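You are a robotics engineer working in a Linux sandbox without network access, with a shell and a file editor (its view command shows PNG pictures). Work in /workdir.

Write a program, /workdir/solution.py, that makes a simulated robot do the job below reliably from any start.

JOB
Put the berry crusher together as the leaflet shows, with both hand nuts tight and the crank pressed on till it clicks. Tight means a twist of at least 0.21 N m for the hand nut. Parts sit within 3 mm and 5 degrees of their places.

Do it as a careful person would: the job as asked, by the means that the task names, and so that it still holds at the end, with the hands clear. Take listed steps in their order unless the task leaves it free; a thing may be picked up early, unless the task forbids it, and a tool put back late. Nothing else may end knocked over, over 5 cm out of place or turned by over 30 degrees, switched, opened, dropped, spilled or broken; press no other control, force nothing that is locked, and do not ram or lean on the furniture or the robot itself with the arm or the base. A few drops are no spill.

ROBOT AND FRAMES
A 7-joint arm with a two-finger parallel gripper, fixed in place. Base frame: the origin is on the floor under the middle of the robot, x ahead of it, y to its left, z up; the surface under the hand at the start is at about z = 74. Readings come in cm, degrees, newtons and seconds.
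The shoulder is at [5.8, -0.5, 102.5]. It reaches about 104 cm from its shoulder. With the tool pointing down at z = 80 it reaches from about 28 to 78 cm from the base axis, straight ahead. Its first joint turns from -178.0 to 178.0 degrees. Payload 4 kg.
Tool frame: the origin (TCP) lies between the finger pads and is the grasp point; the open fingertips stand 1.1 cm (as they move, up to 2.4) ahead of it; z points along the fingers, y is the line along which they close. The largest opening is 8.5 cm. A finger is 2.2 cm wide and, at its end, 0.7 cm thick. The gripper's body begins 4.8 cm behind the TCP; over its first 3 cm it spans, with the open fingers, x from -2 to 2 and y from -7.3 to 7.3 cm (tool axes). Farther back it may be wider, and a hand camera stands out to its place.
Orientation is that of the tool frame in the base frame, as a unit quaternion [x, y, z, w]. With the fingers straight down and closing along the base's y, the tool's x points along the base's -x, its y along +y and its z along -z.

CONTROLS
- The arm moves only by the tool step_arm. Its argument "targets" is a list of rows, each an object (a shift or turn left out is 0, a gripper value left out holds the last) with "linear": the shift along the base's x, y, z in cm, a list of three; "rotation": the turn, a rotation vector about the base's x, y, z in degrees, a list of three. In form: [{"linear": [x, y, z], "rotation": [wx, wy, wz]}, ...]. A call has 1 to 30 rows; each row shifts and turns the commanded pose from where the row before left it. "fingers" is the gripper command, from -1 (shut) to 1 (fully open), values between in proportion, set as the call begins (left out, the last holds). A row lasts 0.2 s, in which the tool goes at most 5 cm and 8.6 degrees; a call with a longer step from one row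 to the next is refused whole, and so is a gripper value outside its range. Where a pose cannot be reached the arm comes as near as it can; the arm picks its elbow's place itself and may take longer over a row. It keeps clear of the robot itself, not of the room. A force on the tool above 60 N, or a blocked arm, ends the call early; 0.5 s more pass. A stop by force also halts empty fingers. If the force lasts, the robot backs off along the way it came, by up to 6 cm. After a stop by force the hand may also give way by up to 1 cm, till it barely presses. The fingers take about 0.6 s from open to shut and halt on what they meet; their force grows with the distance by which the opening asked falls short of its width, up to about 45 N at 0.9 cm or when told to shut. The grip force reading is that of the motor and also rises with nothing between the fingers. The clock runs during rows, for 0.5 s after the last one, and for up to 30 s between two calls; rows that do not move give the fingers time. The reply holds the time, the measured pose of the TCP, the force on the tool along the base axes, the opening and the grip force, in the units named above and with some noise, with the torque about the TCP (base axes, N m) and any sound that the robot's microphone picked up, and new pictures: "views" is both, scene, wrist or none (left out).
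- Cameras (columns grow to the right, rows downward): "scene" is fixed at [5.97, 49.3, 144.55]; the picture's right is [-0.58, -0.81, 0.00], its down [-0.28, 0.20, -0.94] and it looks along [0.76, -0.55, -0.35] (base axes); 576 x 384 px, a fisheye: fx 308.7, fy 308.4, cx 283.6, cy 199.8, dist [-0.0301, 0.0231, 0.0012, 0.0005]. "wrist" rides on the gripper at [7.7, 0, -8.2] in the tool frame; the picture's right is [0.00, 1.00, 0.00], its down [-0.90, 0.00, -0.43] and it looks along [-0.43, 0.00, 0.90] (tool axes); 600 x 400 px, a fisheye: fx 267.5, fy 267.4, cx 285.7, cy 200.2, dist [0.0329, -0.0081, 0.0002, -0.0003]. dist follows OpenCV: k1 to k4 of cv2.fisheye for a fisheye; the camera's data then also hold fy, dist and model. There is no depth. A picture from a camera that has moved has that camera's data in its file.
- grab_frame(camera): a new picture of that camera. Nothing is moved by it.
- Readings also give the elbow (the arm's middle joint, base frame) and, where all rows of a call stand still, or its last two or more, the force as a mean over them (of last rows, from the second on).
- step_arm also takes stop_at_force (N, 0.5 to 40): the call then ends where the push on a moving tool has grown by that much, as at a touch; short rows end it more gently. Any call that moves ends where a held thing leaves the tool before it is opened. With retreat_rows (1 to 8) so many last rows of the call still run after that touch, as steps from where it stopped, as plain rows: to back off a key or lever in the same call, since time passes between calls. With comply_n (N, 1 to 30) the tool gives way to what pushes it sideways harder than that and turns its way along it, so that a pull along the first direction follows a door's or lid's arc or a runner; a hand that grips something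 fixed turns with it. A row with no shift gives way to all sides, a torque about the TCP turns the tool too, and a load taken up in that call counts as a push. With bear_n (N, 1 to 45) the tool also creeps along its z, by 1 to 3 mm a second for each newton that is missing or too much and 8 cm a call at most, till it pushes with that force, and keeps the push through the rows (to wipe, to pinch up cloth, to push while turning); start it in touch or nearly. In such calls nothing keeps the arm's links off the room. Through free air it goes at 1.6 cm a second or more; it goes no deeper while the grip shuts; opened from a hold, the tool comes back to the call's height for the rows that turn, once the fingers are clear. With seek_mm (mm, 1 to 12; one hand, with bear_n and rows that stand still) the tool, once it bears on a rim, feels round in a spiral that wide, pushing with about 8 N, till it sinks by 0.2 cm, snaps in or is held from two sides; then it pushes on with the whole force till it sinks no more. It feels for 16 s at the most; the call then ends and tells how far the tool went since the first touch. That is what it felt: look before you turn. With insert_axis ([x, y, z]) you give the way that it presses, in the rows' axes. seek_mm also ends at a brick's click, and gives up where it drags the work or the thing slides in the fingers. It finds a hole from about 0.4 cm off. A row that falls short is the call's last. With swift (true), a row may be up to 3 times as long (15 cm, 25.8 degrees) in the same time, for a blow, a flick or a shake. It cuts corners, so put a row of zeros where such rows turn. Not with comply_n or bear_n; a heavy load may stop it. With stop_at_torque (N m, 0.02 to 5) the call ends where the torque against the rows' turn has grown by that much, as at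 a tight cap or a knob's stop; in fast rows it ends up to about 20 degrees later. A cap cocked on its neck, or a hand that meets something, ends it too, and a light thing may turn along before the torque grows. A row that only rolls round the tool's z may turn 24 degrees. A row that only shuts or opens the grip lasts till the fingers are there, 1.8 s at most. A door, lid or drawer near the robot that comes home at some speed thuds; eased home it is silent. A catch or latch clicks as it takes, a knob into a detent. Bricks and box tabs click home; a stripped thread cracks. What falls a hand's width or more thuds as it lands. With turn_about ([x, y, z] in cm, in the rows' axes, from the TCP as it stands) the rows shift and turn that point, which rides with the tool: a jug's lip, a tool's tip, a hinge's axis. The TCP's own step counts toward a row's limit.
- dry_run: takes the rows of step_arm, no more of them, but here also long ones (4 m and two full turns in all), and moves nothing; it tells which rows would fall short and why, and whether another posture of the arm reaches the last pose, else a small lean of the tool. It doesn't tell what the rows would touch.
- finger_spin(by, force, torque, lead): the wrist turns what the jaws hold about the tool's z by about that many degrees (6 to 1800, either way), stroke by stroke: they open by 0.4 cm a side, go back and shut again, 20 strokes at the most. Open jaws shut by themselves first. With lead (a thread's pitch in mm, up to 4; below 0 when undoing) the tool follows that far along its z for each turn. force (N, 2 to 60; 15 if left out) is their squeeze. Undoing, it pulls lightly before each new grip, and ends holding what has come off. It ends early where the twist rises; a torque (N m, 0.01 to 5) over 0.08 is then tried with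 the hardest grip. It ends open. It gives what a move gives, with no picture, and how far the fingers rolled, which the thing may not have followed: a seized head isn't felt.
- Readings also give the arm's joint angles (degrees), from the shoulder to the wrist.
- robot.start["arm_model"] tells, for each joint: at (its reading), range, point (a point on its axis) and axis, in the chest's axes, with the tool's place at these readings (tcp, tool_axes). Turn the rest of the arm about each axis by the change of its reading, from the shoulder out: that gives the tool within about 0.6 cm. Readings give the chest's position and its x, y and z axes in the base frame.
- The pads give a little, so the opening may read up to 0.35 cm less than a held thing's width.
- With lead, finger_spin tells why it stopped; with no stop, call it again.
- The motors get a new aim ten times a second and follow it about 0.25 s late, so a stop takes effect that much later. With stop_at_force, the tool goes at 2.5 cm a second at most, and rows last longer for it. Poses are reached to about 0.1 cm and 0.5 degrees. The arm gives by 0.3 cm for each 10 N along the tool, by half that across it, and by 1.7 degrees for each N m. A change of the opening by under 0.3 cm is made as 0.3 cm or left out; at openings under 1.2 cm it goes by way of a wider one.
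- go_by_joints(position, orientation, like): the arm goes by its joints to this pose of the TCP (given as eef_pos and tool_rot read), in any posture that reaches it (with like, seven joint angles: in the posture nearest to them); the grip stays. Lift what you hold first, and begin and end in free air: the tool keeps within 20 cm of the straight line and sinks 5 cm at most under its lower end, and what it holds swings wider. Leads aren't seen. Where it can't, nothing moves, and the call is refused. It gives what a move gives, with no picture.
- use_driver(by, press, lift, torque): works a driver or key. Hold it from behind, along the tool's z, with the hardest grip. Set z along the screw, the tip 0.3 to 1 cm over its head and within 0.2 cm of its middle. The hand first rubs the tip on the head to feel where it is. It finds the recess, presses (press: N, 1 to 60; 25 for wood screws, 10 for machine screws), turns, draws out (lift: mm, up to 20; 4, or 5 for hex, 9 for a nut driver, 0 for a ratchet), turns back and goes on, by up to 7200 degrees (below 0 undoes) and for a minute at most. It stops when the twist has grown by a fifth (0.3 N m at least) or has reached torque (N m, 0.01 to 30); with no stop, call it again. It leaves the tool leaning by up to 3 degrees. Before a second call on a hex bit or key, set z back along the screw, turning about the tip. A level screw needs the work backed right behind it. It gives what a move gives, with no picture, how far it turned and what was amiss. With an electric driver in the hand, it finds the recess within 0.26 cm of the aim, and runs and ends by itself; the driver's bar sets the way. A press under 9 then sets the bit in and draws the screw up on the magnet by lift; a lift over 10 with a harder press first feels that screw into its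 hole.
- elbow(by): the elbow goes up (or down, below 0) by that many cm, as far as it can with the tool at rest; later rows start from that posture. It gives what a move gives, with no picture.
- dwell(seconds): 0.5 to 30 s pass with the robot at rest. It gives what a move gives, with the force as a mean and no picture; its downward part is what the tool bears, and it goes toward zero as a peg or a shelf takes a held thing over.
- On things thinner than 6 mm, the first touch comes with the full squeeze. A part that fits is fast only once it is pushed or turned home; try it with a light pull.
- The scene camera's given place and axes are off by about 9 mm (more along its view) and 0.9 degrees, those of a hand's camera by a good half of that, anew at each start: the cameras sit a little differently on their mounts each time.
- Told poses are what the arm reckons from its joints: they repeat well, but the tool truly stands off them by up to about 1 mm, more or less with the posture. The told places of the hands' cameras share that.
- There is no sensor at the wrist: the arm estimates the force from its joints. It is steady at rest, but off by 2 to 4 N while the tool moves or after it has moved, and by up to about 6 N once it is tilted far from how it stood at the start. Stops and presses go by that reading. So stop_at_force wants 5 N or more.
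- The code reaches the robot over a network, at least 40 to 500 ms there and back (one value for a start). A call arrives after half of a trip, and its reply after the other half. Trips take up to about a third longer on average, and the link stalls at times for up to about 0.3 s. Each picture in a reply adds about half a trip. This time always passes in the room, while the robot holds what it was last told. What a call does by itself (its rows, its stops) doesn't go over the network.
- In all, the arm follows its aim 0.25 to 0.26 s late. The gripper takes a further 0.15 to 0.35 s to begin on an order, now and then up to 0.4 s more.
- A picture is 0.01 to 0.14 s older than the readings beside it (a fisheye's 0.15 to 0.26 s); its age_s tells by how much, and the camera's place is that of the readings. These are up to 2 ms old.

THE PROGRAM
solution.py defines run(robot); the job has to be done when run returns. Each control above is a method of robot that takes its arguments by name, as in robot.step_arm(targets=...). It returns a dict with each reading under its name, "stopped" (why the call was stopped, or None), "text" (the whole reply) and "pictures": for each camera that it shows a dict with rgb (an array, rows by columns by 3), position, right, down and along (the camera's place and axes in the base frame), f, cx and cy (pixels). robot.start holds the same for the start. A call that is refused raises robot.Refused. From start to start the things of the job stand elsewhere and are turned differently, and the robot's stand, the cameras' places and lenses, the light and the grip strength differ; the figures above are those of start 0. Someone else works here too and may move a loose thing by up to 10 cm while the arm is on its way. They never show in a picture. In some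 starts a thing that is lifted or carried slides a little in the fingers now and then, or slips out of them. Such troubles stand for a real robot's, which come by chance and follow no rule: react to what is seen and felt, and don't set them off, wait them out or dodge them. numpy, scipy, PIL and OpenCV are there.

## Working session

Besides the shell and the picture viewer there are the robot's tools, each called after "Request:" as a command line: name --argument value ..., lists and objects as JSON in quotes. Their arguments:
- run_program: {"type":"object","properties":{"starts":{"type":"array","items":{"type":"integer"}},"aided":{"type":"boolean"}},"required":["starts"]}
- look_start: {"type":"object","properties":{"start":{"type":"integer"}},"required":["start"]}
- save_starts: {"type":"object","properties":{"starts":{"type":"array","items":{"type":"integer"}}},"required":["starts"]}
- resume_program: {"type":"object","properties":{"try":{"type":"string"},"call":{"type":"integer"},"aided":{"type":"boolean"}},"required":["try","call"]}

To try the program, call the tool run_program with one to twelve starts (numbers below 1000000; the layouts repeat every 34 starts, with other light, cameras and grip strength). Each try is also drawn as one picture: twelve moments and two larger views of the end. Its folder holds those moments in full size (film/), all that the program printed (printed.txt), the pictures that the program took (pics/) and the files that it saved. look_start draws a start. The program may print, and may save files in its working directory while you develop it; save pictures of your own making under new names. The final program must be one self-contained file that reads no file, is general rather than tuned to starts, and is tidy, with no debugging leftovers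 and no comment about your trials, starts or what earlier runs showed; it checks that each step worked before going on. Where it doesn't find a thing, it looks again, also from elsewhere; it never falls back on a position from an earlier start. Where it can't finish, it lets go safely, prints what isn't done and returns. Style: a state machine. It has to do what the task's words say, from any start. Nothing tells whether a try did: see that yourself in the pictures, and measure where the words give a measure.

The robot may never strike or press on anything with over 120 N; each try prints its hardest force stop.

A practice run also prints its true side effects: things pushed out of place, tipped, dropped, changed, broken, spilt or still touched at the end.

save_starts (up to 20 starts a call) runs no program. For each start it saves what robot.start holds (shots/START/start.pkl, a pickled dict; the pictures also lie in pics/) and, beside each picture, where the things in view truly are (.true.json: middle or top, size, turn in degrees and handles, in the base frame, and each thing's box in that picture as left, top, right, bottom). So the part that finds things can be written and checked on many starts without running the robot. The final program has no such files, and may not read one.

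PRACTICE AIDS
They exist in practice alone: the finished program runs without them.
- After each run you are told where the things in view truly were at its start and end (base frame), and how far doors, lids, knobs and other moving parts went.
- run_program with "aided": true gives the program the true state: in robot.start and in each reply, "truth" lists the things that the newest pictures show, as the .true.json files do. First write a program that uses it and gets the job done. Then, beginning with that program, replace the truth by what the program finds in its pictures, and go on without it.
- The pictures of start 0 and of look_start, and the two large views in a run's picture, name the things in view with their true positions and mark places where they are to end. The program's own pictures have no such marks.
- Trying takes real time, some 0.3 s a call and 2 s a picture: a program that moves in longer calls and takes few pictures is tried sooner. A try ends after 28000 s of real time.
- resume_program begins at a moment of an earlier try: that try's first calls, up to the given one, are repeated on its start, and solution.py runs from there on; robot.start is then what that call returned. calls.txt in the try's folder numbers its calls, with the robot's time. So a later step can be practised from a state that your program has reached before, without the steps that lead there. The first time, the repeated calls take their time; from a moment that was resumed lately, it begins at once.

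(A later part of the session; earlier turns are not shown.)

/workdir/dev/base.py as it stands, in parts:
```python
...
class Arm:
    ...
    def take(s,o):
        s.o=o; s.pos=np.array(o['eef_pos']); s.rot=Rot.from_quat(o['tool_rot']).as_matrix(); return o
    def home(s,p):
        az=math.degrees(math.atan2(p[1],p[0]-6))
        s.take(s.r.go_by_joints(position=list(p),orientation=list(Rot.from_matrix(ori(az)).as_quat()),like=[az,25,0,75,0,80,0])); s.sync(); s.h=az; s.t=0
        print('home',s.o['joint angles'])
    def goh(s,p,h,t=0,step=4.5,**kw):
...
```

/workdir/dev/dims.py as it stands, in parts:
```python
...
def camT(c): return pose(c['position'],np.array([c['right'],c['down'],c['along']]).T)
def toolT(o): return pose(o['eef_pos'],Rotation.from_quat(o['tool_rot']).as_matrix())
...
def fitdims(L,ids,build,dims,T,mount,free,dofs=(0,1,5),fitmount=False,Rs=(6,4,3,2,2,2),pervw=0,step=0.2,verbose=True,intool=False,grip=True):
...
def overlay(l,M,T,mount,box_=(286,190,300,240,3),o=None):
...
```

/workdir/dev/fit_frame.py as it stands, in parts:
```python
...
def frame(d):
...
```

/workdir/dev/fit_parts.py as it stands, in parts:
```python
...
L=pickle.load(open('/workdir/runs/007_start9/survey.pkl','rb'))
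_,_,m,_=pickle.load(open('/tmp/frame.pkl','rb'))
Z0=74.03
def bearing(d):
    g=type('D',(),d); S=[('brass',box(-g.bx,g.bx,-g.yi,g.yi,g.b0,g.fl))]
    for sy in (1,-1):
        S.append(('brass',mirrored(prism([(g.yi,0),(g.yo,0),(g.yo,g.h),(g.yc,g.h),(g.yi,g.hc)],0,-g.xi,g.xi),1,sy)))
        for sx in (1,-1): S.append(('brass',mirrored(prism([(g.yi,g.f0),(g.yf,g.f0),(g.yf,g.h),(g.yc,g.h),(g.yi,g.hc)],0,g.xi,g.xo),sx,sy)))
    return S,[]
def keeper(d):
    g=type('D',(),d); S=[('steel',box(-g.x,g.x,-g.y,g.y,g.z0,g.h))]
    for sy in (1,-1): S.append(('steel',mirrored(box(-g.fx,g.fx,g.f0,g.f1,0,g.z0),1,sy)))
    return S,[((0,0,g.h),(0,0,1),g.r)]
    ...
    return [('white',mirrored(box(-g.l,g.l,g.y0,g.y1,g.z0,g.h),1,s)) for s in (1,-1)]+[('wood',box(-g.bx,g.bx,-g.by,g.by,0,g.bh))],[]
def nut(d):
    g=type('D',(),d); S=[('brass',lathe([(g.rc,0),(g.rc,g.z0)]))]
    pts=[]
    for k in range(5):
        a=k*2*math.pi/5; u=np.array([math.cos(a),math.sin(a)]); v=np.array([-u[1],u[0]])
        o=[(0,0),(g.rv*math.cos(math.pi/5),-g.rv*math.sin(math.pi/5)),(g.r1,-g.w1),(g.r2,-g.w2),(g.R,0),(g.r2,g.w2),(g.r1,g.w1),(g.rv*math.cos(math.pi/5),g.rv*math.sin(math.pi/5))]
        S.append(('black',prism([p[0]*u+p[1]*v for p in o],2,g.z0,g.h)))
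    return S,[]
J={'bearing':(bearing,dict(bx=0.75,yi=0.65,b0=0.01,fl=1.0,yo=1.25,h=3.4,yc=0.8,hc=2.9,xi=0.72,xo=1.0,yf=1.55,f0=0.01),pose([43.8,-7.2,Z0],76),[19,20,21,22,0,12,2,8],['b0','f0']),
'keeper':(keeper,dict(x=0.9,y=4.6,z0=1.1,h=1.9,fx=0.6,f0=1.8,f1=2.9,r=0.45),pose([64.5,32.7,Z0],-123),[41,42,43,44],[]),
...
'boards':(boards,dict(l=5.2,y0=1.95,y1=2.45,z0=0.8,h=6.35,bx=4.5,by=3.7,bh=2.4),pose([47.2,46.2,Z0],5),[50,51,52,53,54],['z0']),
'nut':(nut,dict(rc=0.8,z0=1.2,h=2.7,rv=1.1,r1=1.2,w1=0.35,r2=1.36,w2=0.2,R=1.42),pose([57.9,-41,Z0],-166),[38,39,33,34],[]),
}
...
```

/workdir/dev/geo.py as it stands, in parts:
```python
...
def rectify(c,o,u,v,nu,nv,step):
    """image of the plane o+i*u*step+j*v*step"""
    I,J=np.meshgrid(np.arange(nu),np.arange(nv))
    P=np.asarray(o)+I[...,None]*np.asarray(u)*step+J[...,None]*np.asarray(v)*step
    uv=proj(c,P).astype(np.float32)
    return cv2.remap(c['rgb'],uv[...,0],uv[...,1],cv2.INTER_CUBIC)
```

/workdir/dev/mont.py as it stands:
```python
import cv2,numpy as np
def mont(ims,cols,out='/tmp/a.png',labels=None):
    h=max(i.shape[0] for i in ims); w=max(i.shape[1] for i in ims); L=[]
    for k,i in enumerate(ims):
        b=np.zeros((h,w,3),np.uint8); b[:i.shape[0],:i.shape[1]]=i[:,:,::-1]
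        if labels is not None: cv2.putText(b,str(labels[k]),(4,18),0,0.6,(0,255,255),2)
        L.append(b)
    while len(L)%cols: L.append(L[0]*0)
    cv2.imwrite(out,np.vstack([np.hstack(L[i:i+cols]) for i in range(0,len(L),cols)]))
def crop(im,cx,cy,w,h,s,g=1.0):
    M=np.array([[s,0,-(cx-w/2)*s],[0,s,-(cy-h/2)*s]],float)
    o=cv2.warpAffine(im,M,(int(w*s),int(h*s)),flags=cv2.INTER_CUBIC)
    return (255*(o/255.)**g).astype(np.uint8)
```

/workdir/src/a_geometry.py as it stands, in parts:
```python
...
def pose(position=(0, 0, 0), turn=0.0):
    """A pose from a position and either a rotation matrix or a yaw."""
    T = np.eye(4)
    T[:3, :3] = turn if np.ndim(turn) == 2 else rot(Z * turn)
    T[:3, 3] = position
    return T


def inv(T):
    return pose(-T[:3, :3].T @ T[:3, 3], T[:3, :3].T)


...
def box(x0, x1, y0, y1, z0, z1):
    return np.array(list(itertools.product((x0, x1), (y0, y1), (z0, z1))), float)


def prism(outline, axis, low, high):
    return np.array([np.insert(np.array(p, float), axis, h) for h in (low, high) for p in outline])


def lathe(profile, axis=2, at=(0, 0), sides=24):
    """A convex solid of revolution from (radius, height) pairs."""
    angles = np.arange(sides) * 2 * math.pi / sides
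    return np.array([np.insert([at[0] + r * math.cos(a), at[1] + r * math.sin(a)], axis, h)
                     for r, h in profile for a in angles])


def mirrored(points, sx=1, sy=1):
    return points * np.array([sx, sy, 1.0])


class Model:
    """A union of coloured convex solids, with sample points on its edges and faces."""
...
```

View /tmp/a.png

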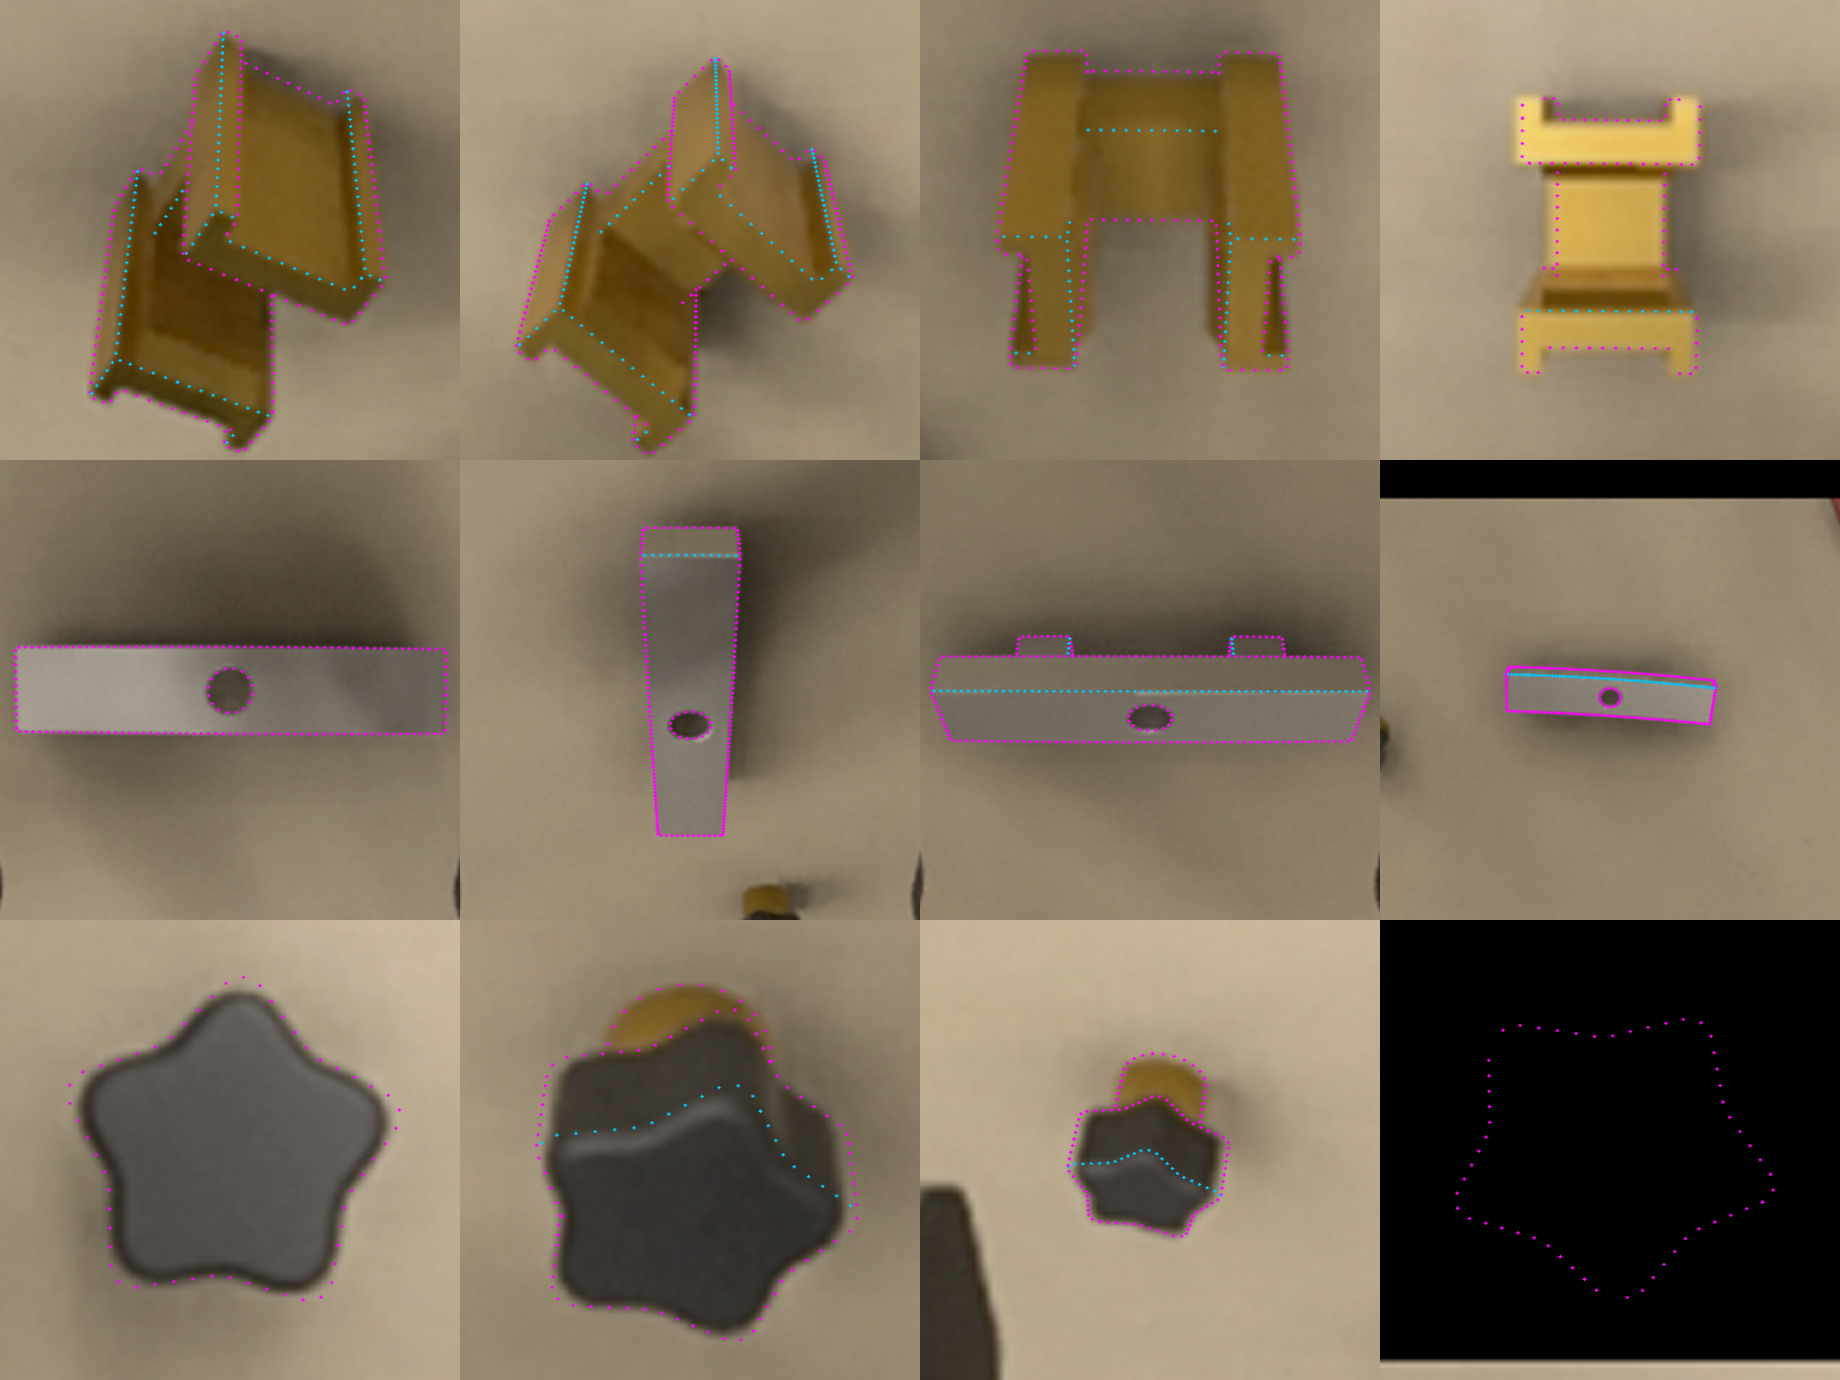

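```bash
cd /workdir/dev; python3 - <<'EOF'
s=open('fit_parts.py').read()
a=s.index('def bearing'); b=s.index('def keeper')
s=s[:a]+'''def bearing(d):
    g=type('D',(),d); S=[('brass',prism([(-g.yb,g.b0),(g.yb,g.b0),(g.yo,g.cb),(g.yo,g.fl),(-g.yo,g.fl),(-g.yo,g.cb)],0,-g.bx,g.bx))]
    for sy in (1,-1):
        S.append(('brass',mirrored(prism([(g.yi,g.fl),(g.yo,g.fl),(g.yo,g.h),(g.yc,g.h),(g.yi,g.hc)],0,-g.xi,g.xi),1,sy)))
        for sx in (1,-1): S.append(('brass',mirrored(prism([(g.xb,0),(g.xo,0),(g.xo,g.h),(g.xi,g.h),(g.xi,g.cf)],1,g.yc,g.yf),sx,sy)))
    return S,[]
'''+s[b:]
s=s.replace("dict(bx=0.75,yi=0.65,b0=0.01,fl=1.0,yo=1.25,h=3.4,yc=0.8,hc=2.9,xi=0.72,xo=1.0,yf=1.55,f0=0.01)","dict(bx=0.7,yi=0.65,b0=0.02,yb=1.0,cb=0.4,fl=1.2,yo=1.25,h=3.4,yc=0.82,hc=2.8,xi=0.75,xo=1.0,yf=1.55,xb=0.88,cf=0.4)").replace("['b0','f0']","['b0']")
a=s.index('def nut'); b=s.index('J={')
s=s[:a]+'''def nut(d):
    g=type('D',(),d); S=[('brass',lathe([(g.rc,0),(g.rc,g.z0)]))]
    for k in range(5):
        lobe=np.vstack([lathe([(g.rl,g.z0),(g.rl,g.h-0.1)],2,(g.R-g.rl,0),16),prism([(0,0),(g.rv*0.809,g.rv*0.588),(g.rv*0.809,-g.rv*0.588)],2,g.z0,g.h-0.1)])
        S.append(('black',lobe@rot(Z*72*k)))
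    return S,[]
'''+s[b:]
s=s.replace("dict(rc=0.8,z0=1.2,h=2.7,rv=1.1,r1=1.2,w1=0.35,r2=1.36,w2=0.2,R=1.42)","dict(rc=0.8,z0=1.4,h=2.7,rv=1.07,rl=0.4,R=1.4)").replace("[38,39,33,34]","[38,39,33,43]").replace("Z0=74.03","Z0=74.09")
open('fit_parts.py','w').write(s)
EOF
python3 fit_parts.py bearing nut crank; cp /tmp/a.png /tmp/b.png; python3 fit_parts.py keeper roller idle cradle;  python3 fit_parts.py roller hopper boards
```

```text
== bearing
med res 0.235 n 2215 pose [43.795 -7.178 74.09 ] [ 0.     0.    75.586] mount [ 0.071  0.063 -0.054] [-0.039  0.623 -0.557]
{'bx': 0.711, 'yi': 0.663, 'yb': -0.382, 'cb': 0.136, 'fl': 1.171, 'yo': 1.267, 'h': 3.418, 'yc': 0.837, 'hc': 2.964, 'xi': 0.749, 'xo': 0.996, 'yf': 1.557, 'xb': 0.88, 'cf': 0.454}
== nut
med res 0.121 n 334 pose [ 57.941 -40.963  74.09 ] [  -0.      -0.    -165.887] mount [ 0.071  0.063 -0.054] [-0.039  0.623 -0.557]
{'rc': 0.853, 'z0': 1.434, 'h': 2.749, 'rv': 1.067, 'rl': 0.417, 'R': 1.373}
== crank
med res 0.187 n 3904 pose [ 44.176 -38.506  74.09 ] [  0.      0.    -83.116] mount [ 0.071  0.063 -0.054] [-0.039  0.623 -0.557]
{'R': 1.302, 'x1': 1.292, 'z': 8.355, 'xa': 0.543, 'w': 0.735, 'za': 1.868, 'r0': 0.705, 'r1': 0.999, 'xk': 3.634, 'r2': 0.577, 'xe': 5.307, 'zk': 2.656, 'p0': -1.452, 'p1': 0.372, 'pw': 2.379, 'cw': 1.393, 'pz': 7.023, 'ph': 7.836, 'b0': -2.663, 'b1': 3.298, 'bw': 2.972, 'bt': 0.829, 'rb': 0.785}
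== keeper
med res 0.119 n 1059 pose [64.491 32.681 74.09 ] [  -0.      -0.    -122.821] mount [ 0.071  0.063 -0.054] [-0.039  0.623 -0.557]
{'x': 0.902, 'y': 4.584, 'z0': 0.988, 'h': 1.945, 'fx': 0.479, 'f0': 1.83, 'f1': 2.99, 'r': 0.462}
== roller
med res 0.247 n 2490 pose [ 56.873 -20.822  74.09 ] [0.    0.    2.916] mount [ 0.071  0.063 -0.054] [-0.039  0.623 -0.557]
{'R': 2.2, 'l': 4.166, 'r': 0.596, 'e0': 10.123, 'z': 3.252}
== idle
med res 0.202 n 1869 pose [ 49.283 -21.206  74.09 ] [0.    0.    2.944] mount [ 0.071  0.063 -0.054] [-0.039  0.623 -0.557]
{'R': 2.187, 'l': 4.149, 'r': 0.597, 'e0': 8.086, 'z': 3.277}
== cradle
med res 0.283 n 5671 pose [ 53.141 -21.002  74.09 ] [0.    0.    2.914] mount [ 0.071  0.063 -0.054] [-0.039  0.623 -0.557]
{'bx': 6.155, 'by': 6.101, 'bt': 0.64, 'x': 6.149, 'yi': 4.804, 'yo': 5.971, 'nz': 2.63, 'n0': 3.068, 'n1': 4.526, 'h': 3.646}
== roller
med res 0.247 n 2490 pose [ 56.873 -20.822  74.09 ] [0.    0.    2.916] mount [ 0.071  0.063 -0.054] [-0.039  0.623 -0.557]
{'R': 2.2, 'l': 4.166, 'r': 0.596, 'e0': 10.123, 'z': 3.252}
== hopper
med res 0.173 n 6765 pose [45.64  23.667 74.09 ] [ 0.     0.    88.932] mount [ 0.071  0.063 -0.054] [-0.039  0.623 -0.557]
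{'x0': 5.309, 'x1': 8.504, 'z0': 0.765, 'h': 7.25, 'yi': 3.49, 'yo': 3.801, 't': 0.308, 'f0': 5.059, 'f1': 7.957, 'fy': 6.37, 'ft': 0.745, 'px': 6.884, 'py': 5.313, 'r': 0.473}
== boards
med res 0.186 n 3126 pose [47.224 46.086 74.09 ] [0.    0.    5.005] mount [ 0.071  0.063 -0.054] [-0.039  0.623 -0.557]
{'l': 5.153, 'y0': 1.985, 'y1': 2.435, 'h': 6.376, 'bx': 4.462, 'by': 3.704, 'bh': 2.462}
```

View /tmp/b.png

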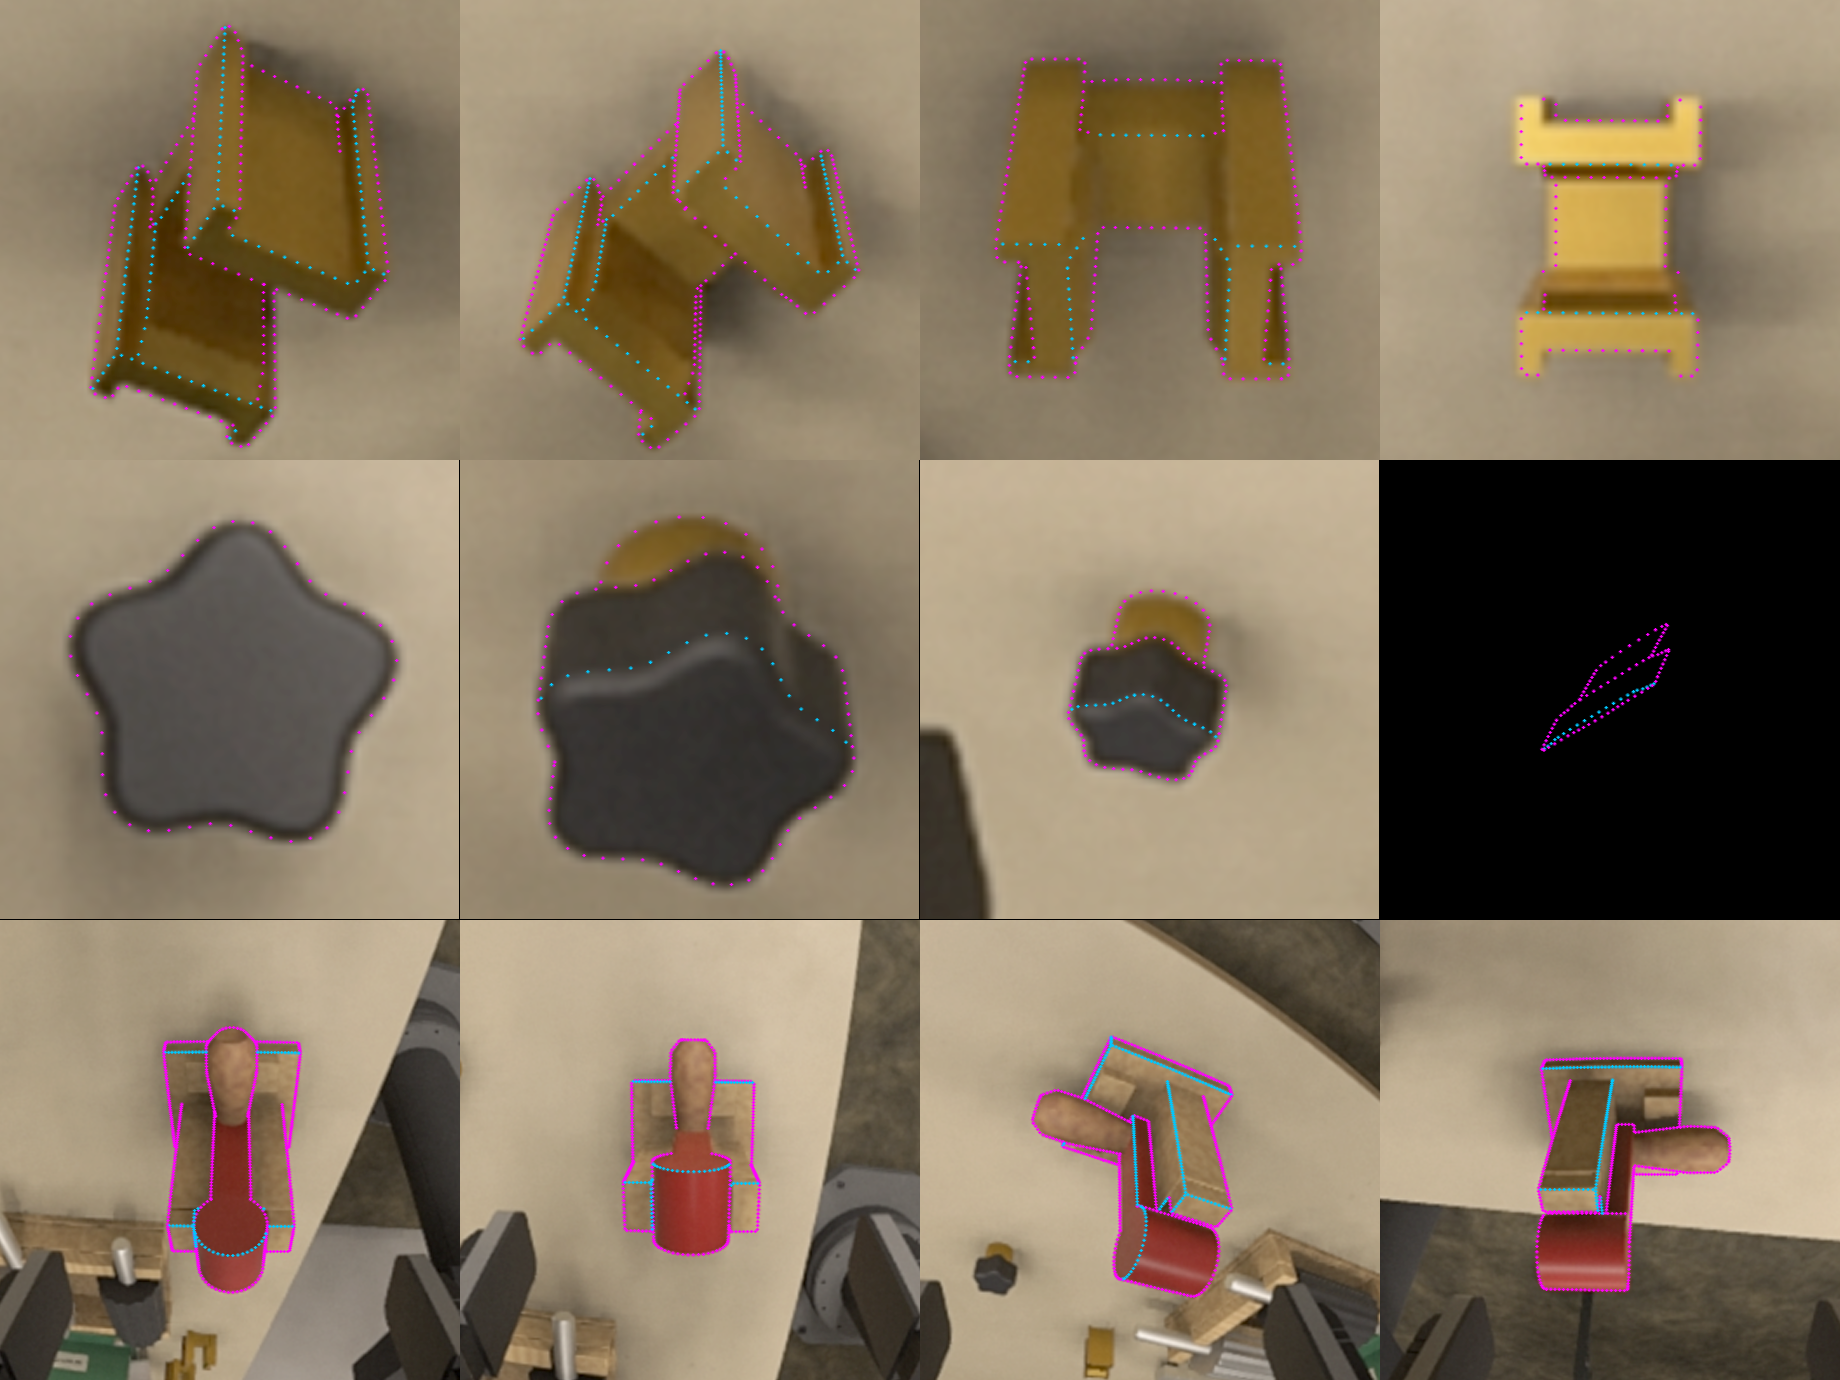

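View /tmp/a.png

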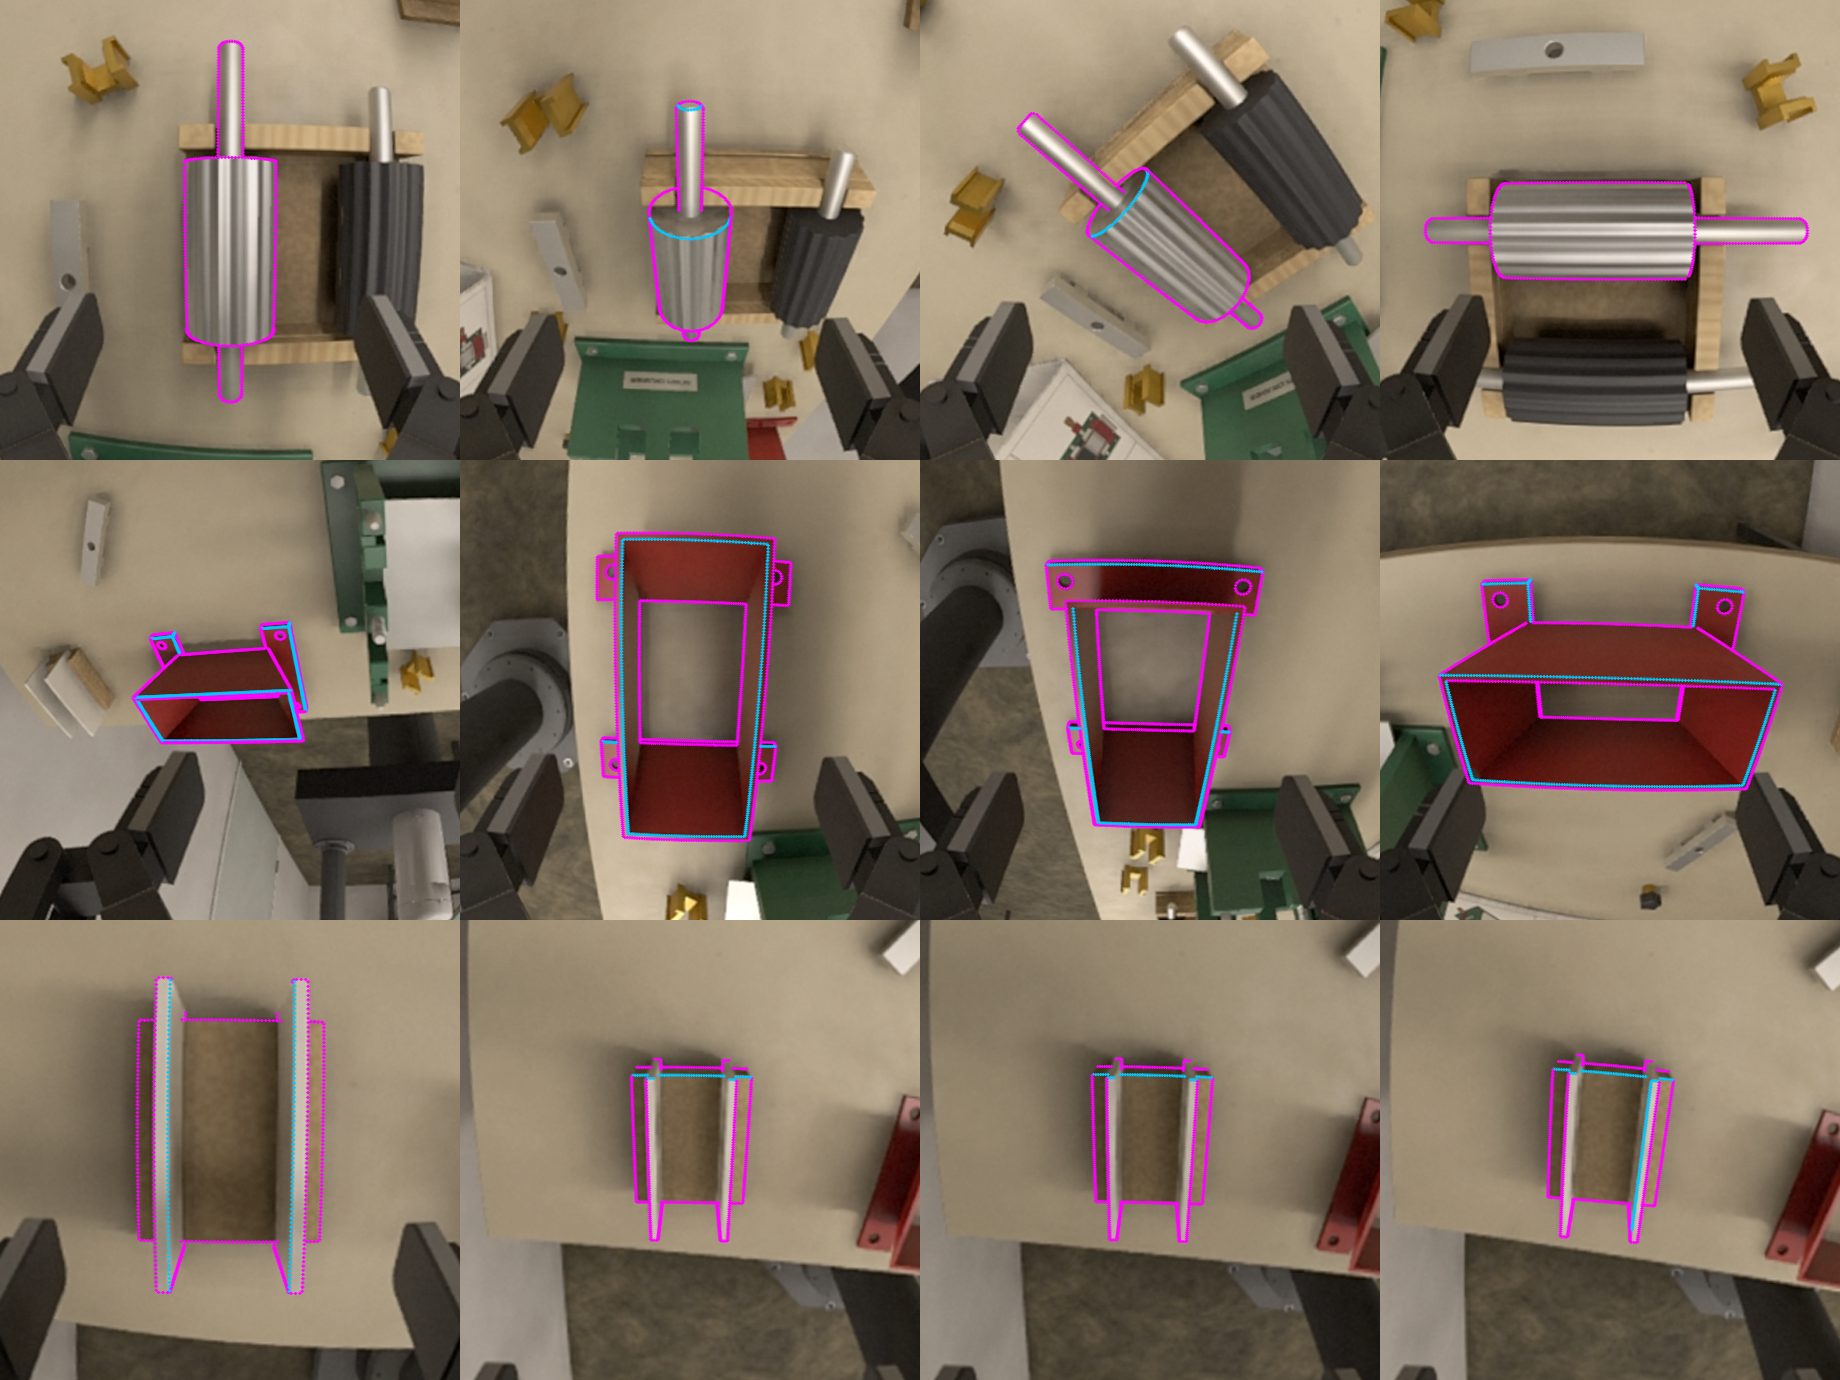

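```bash
cd /workdir
python3 -c "
import json,pickle,numpy as np
from collections import defaultdict
D=defaultdict(list)
for s in range(34):
    th={}
    for c in ('wrist','scene'):
        for t in json.load(open(f'shots/{s}/pics/000_{c}.true.json'))['things']:
            th[(t['name'],tuple(t['centre']))]=t
    T=list(th.values())
    for t in T:
        x,y,z=t['centre']; r=np.hypot(x-6,y); az=np.degrees(np.arctan2(y,x-6))
        D[t['name']].append((round(r,1),s,round(az),round(t['yaw']),t['foot_top_z'][0],t['tilt'],tuple(t['size'])))
    sm=[t for t in T if t['name'] in('brass bearing','hand nut','keeper bar')]
    dm=min(np.hypot(*(np.array(a['centre'][:2])-b['centre'][:2])) for a in sm for b in sm if a is not b)
    print(s,len(T),round(dm,1),end=' | ')
print()
for k,v in D.items():
    v.sort(); print(k,len(v),'near',[a[:4] for a in v[:2]],'far',[a[:4] for a in v[-7:]],'az',min(a[2] for a in v),max(a[2] for a in v),set(a[4:] for a in v))
print(sorted(a[3] for a in D['long drive roller']),sorted(a[3] for a in D['red crank']))
"
```

```text
0 15 9.6 | 1 15 8.0 | 2 16 9.3 | 3 15 5.2 | 4 14 5.6 | 5 14 7.6 | 6 15 9.4 | 7 16 7.4 | 8 14 10.3 | 9 14 9.3 | 10 14 7.1 | 11 14 8.0 | 12 15 9.6 | 13 15 5.9 | 14 15 6.8 | 15 16 7.7 | 16 16 5.6 | 17 16 7.9 | 18 15 5.8 | 19 14 6.1 | 20 16 7.2 | 21 15 7.6 | 22 15 5.7 | 23 15 6.4 | 24 16 6.1 | 25 15 8.3 | 26 15 7.2 | 27 14 6.0 | 28 16 8.4 | 29 15 5.6 | 30 15 6.9 | 31 14 10.2 | 32 16 4.8 | 33 16 9.6 | 
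brass bearing 135 near [(np.float64(28.3), 24, 10, 56), (np.float64(30.0), 22, 8, 121)] far [(np.float64(75.8), 25, -28, 75), (np.float64(77.5), 27, -11, -2), (np.float64(77.6), 33, 2, -178), (np.float64(79.5), 13, -19, -55), (np.float64(80.0), 5, -50, -104), (np.float64(80.5), 23, 26, 101), (np.float64(80.6), 16, 36, 10)] az -84 60 {(74.0, 0, (2.0, 3.1, 3.4))}
splash board 68 near [(np.float64(45.3), 33, 74, 24), (np.float64(47.9), 29, 26, 29)] far [(np.float64(69.7), 23, 44, 15), (np.float64(71.0), 20, 40, 17), (np.float64(71.8), 11, 40, -18), (np.float64(72.0), 23, 47, 15), (np.float64(72.4), 19, 34, -20), (np.float64(73.6), 13, -3, -57), (np.float64(77.2), 13, -1, -57)] az -12 95 {(74.8, 0, (10.4, 0.5, 5.6))}
long drive roller 34 near [(np.float64(50.5), 28, -22, 9), (np.float64(53.7), 18, -37, 2)] far [(np.float64(71.2), 16, -14, 17), (np.float64(73.0), 19, -22, -24), (np.float64(74.1), 4, -29, -19), (np.float64(75.1), 5, -39, -2), (np.float64(76.2), 26, -23, -15), (np.float64(77.9), 12, -45, 9), (np.float64(77.9), 23, -15, 21)] az -78 20 {(74.7, 90, (4.4, 4.4, 18.4))}
black idle roller 34 near [(np.float64(43.7), 28, -27, 9), (np.float64(47.3), 18, -41, 2)] far [(np.float64(64.5), 29, -43, -1), (np.float64(65.5), 19, -21, -24), (np.float64(66.5), 4, -30, -19), (np.float64(68.5), 26, -22, -15), (np.float64(68.6), 5, -42, -2), (np.float64(71.2), 23, -17, 21), (np.float64(72.7), 12, -49, 9)] az -81 18 {(74.7, 90, (4.4, 4.4, 16.4))}
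keeper bar 68 near [(np.float64(38.7), 10, 19, 171), (np.float64(39.2), 22, -34, -148)] far [(np.float64(71.3), 20, 21, -66), (np.float64(71.6), 11, -20, 19), (np.float64(71.8), 11, 27, 153), (np.float64(73.0), 28, 29, 100), (np.float64(73.1), 22, 27, 46), (np.float64(75.1), 1, 19, -17), (np.float64(77.7), 1, -20, -177)] az -72 76 {(74.0, 0, (1.8, 9.2, 1.9))}
red hopper 34 near [(np.float64(36.3), 12, 3, 4), (np.float64(40.1), 15, 24, -10)] far [(np.float64(56.6), 10, 36, 3), (np.float64(57.1), 1, 20, 9), (np.float64(58.5), 11, 26, 2), (np.float64(61.1), 29, -4, 68), (np.float64(63.2), 8, 29, -60), (np.float64(67.5), 23, 26, -13), (np.float64(68.7), 21, 20, 51)] az -22 78 {(74.0, 0, (12.8, 17.0, 7.2))}
hand nut 68 near [(np.float64(29.5), 15, -6, 11), (np.float64(31.7), 22, -2, 65)] far [(np.float64(75.5), 9, 22, -120), (np.float64(76.5), 17, -29, 99), (np.float64(78.3), 8, 48, -39), (np.float64(78.4), 1, -29, 83), (np.float64(79.9), 10, 36, -102), (np.float64(82.5), 16, 18, 156), (np.float64(83.6), 11, 23, 14)] az -71 83 {(74.0, 0, (2.6, 2.7, 2.7))}
red crank 34 near [(np.float64(47.5), 6, 7, -25), (np.float64(49.4), 28, -51, -87)] far [(np.float64(70.3), 7, -8, -52), (np.float64(70.7), 3, -40, -56), (np.float64(71.4), 4, -44, -129), (np.float64(72.0), 27, -46, -55), (np.float64(72.5), 17, -49, -108), (np.float64(73.7), 12, -64, -95), (np.float64(77.3), 29, -57, -114)] az -96 7 {(75.6, 90, (8.0, 2.6, 6.8))}
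roller cradle 14 near [(np.float64(46.9), 28, -24, -81), (np.float64(50.3), 18, -38, -88)] far [(np.float64(55.9), 15, -38, -90), (np.float64(58.5), 2, -32, -86), (np.float64(59.6), 17, -30, -101), (np.float64(59.8), 25, -35, -89), (np.float64(61.9), 7, 5, -45), (np.float64(64.1), 33, 0, -43), (np.float64(67.5), 16, -15, -73)] az -67 5 {(74.0, 0, (12.4, 12.4, 3.6))}
crank rest 12 near [(np.float64(48.2), 28, -49, -87), (np.float64(49.9), 30, -42, -89)] far [(np.float64(55.7), 20, -46, -86), (np.float64(59.2), 33, -12, -47), (np.float64(59.6), 23, -30, -107), (np.float64(62.8), 2, -45, -86), (np.float64(69.1), 7, -7, -52), (np.float64(69.4), 32, -42, -109), (np.float64(71.7), 17, -48, -108)] az -49 -7 {(74.0, 0, (6.0, 6.0, 7.8))}
board stand 9 near [(np.float64(48.0), 29, 24, -61), (np.float64(50.4), 21, 28, -116)] far [(np.float64(52.2), 12, 26, -66), (np.float64(55.3), 26, 37, -82), (np.float64(57.5), 6, 94, -43), (np.float64(58.8), 14, 35, -71), (np.float64(59.0), 22, 50, -81), (np.float64(59.7), 3, 38, -85), (np.float64(66.7), 1, 35, -75)] az 24 94 {(74.0, 0, (7.4, 9.0, 2.4))}
leaflet 1 near [(np.float64(70.5), 15, -3, -91)] far [(np.float64(70.5), 15, -3, -91)] az -3 -3 {(74.0, 0, (42.0, 19.3, 26.5))}
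[-60, -47, -24, -19, -17, -15, -14, -11, -11, -9, -8, -3, -2, -1, 0, 1, 1, 1, 1, 2, 3, 4, 4, 4, 8, 9, 9, 17, 21, 31, 36, 40, 45, 47] [-143, -129, -119, -118, -117, -114, -111, -111, -110, -109, -109, -108, -107, -105, -97, -96, -95, -89, -87, -86, -86, -86, -83, -80, -78, -76, -72, -62, -56, -55, -54, -52, -47, -25]
```

```bash
cd /workdir; cat dev/base.py > solution.py; cat >> solution.py <<'EOF'
def run(robot):
    import pickle
    a=Arm(robot)
    a.home([45,0,110])
    a.goh([62,17,88],10,0)
    for f in (1,0.6,0.2,-0.2,-0.5,-0.8,-1,1):
        a.take(robot.step_arm(targets=[{}]*4,fingers=f)); print(f,a.o['width'],a.o['grip_force'],a.o['t'],a.o['eef_pos'])
        a.take(robot.dwell(seconds=0.5)); print(a.o['width'])
        c=robot.grab_frame(camera='wrist')['pictures']['wrist']
        a.log.append(dict(name='finger',cam=c,o={k:v for k,v in a.o.items() if k!='pictures'}))
    s=robot.start['pictures']['scene']; p=s['position']+s['along']*32; p[2]=104; print(p)
    a.goh([62,17,104],10,0)
    az=math.degrees(math.atan2(s['along'][1],s['along'][0]))
    for h in (az-90,az-180):
        a.goh(p,h,0); a.take(robot.dwell(seconds=0.5))
        c=robot.grab_frame(camera='scene')['pictures']['scene']
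        a.log.append(dict(name='scene',cam=c,o={k:v for k,v in a.o.items() if k!='pictures'}))
    print(a.o['joint angles'])
    o=robot.elbow(by=30); print(o['text'])
    print(robot.dry_run(targets=[{'linear':[60,0,0]}])['text'])
    pickle.dump(a.log,open('survey.pkl','wb'))
EOF
```

```text
(no output)
```

Request:
run_program --starts '[9]'

```text
start 9: the program ran to its end; ended at 64 s after 35 calls; force stops 0; side effects: none; picture: runs/008_start9/film.png
truly, at the start (base frame, cm): brass bearing middle [45.5, 2.8, 75.7], turned -123.0 degrees; brass bearing middle [69.3, -9.4, 75.7], turned -86.0 degrees; brass bearing middle [43.8, -7.2, 75.7], turned 76.0 degrees; brass bearing middle [64.5, -29.9, 75.7], turned -69.0 degrees; splash board middle [47.0, 48.4, 77.6], turned 5.0 degrees; splash board middle [47.4, 44.0, 77.6], turned 5.0 degrees; long drive roller middle [56.9, -21.8, 77.2], turned 3.0 degrees; black idle roller middle [49.3, -21.2, 77.2], turned 3.0 degrees; keeper bar middle [65.9, -18.1, 74.9], turned 3.0 degrees; keeper bar middle [64.5, 32.7, 74.9], turned -123.0 degrees; red hopper middle [45.6, 23.7, 77.6], turned -1.0 degrees; hand nut middle [57.9, -41.0, 75.3], turned -166.0 degrees; hand nut middle [75.9, 28.6, 75.3], turned -120.0 degrees; red crank middle [44.4, -40.4, 79.6], turned -83.0 degrees
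truly, at the end (base frame, cm): brass bearing middle [45.5, 2.8, 75.7], turned -123.0 degrees; brass bearing middle [69.3, -9.4, 75.7], turned -86.0 degrees; brass bearing middle [43.8, -7.2, 75.7], turned 76.0 degrees; brass bearing middle [64.5, -29.9, 75.7], turned -69.0 degrees; splash board middle [47.0, 48.4, 77.6], turned 5.0 degrees; splash board middle [47.4, 44.0, 77.6], turned 5.0 degrees; long drive roller middle [56.9, -21.8, 77.2], turned 3.0 degrees; black idle roller middle [49.3, -21.2, 77.2], turned 3.0 degrees; keeper bar middle [65.9, -18.1, 74.9], turned 3.0 degrees; keeper bar middle [64.5, 32.7, 74.9], turned -123.0 degrees; red hopper middle [45.6, 23.7, 77.6], turned -1.0 degrees; hand nut middle [57.9, -41.0, 75.3], turned -166.0 degrees; hand nut middle [75.9, 28.6, 75.3], turned -120.0 degrees; red crank middle [44.4, -40.4, 79.6], turned -83.0 degrees; crank rest middle [44.2, -38.8, 77.9], turned -83.0 degrees; roller cradle middle [53.2, -21.0, 75.8], turned -87.0 degrees
home [-5.2, 10.9, -6.2, 84.4, 1.0, 85.0, -0.9]
1 8.51 0.0 13.4 [61.98, 16.98, 87.99]
8.51
0.6 6.83 0.0 17.7 [61.98, 16.98, 87.99]
6.83
0.2 5.13 0.0 22.1 [61.98, 16.98, 87.99]
5.13
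-0.2 3.45 0.1 26.4 [61.98, 16.98, 87.99]
3.45
-0.5 2.12 0.0 30.8 [61.98, 16.98, 87.99]
2.12
-0.8 0.85 0.1 35.2 [61.98, 16.98, 87.99]
0.85
-1 0.0 23.1 39.5 [61.98, 16.98, 87.99]
0.0
1 8.51 0.0 44.2 [61.98, 16.98, 87.99]
8.51
[ 61.9888 -36.4848 104.    ]
SHORT [ 0.04  1.31 -0.08] [-32.1, 62.7, 6.0, 2.5, -5.9, 114.5, -24.4]
SHORT [-0.18  0.9  -0.09] [-32.1, 63.0, 23.3, 1.2, -22.5, 115.6, -62.9]
[-32.2, 63.0, 23.2, 1.2, -22.6, 115.5, -62.8]
t: 63.8
eef_pos: [61.82, -35.57, 103.91]
tool_rot: [-0.671, 0.741, -0.004, -0.001]
wrist_force: [1.7, -1.6, 1.5]
wrist_torque: [0.38, 0.11, -0.13]
width: 8.51
grip_force: 0.0
joint angles: [-32.2, 63.0, 23.2, 1.2, -22.6, 115.5, -62.8]
elbow: [37.5, -20.47, 121.39]
out of reach, approached as far as the arm can: row 1
chest position: [0.01, 0.01, 102.49]
chest axes: [[1.0, 0.0, 0.0], [0.0, 1.0, 0.0], [0.0, 0.0, 1.0]]
would fall short: row 1 (row 1: joint 4 at its end (1 is at the shoulder); short by 60.0 cm and 0.0 degrees; no clear posture reaches the last pose from here)
```

```bash
cd /workdir/dev; cat > fit_finger.py <<'EOF'
from dims import *
L=pickle.load(open('/workdir/runs/008_start9/survey.pkl','rb'))
_,_,m,_=pickle.load(open('/tmp/frame.pkl','rb'))
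NOM=pose([7.7,0,-8.27],np.array([[0,1,0],[-0.9026,0,-0.4305],[-0.4305,0,0.9026]]).T)
ims=[]
for i in (0,2,3,4,5):
    w=L[i]['o']['width']
    def finger(d):
        g=type('D',(),d)
        return [('k',mirrored(box(g.x0,g.x1,g.yi,g.yo,g.zb,g.zt),1,s)) for s in (1,-1)],[]
    tip=1.1+math.sqrt(5.75**2-(w/2-0.55)**2)-4.4
    d=dict(x0=-1.1,x1=1.1,yi=w/2,yo=w/2+0.7,zb=tip-3.75,zt=tip)
    T=camT(L[i]['cam'])@inv(NOM)
    d,T2,_,off=fitdims(L,[i],finger,d,T,m,['x0','yi','yo','zt'],dofs=(1,),Rs=(7,5,4,3,2,2),step=0.1,grip=False); print(w/2,tip,(inv(T)@T2)[:3,3])
    if i in (0,3): ims.append(overlay(L[i],Model(*finger(d),step=0.15),T2,m,(286,290,310,200,3)))
for i in (8,9):
    c=L[i]['cam']; T=toolT(L[i]['o']); u=T[:3,0] if i==8 else T[:3,1]
    im=geo.rectify(c,T[:3,3]-u*15-T[:3,2]*19,u,T[:3,2],900,660,1/30).copy(); im=(255*(im/255.)**0.6).astype(np.uint8)
    for k in range(-14,15,2): cv2.line(im,(450+30*k,0),(450+30*k,660),(0,255,255) if k else (255,0,0),1); cv2.putText(im,str(k),(452+30*k,650),0,0.5,(255,0,0),1)
    for k in range(-18,3,2): cv2.line(im,(0,570+30*k),(900,570+30*k),(0,255,255) if k else (255,0,0),1); cv2.putText(im,str(k),(2,568+30*k),0,0.5,(255,0,0),1)
    ims.append(im)
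mont(ims,2)
EOF
python3 fit_finger.py
```

```text
med res 0.121 n 414 pose [62.018 16.927 87.987] [-179.318  -15.462   -0.487] mount [ 0.071  0.063 -0.054] [-0.039  0.623 -0.557]
{'x0': -1.404, 'yi': 4.423, 'yo': 4.942, 'zt': 1.294}
4.255 1.0972121850099512 [-0.002  0.011 -0.   ]
med res 0.101 n 408 pose [62.008 16.925 87.988] [-179.318  -15.457   -0.485] mount [ 0.071  0.063 -0.054] [-0.039  0.623 -0.557]
{'x0': -1.277, 'yi': 2.623, 'yo': 3.234, 'zt': 2.128}
2.565 2.085376031439216 [-0.002  0.013 -0.   ]
med res 0.101 n 408 pose [62.018 16.916 87.987] [-179.318  -15.457   -0.487] mount [ 0.071  0.063 -0.054] [-0.039  0.623 -0.557]
{'x0': -1.276, 'yi': 1.754, 'yo': 2.383, 'zt': 2.378}
1.725 2.3286654723833067 [-0.002  0.012 -0.   ]
med res 0.147 n 354 pose [62.008 16.926 87.988] [-179.32   -15.464   -0.485] mount [ 0.071  0.063 -0.054] [-0.039  0.623 -0.557]
{'x0': -0.931, 'yi': 1.051, 'yo': 1.731, 'zt': 1.923}
1.06 2.427337950566562 [-0.002  0.012 -0.   ]
med res 0.178 n 270 pose [62.008 16.926 87.988] [-179.318  -15.458   -0.485] mount [ 0.071  0.063 -0.054] [-0.039  0.623 -0.557]
{'x0': -1.258, 'yi': 0.441, 'yo': 1.093, 'zt': 1.961}
0.425 2.4486411437834583 [-0.002  0.012 -0.   ]
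```

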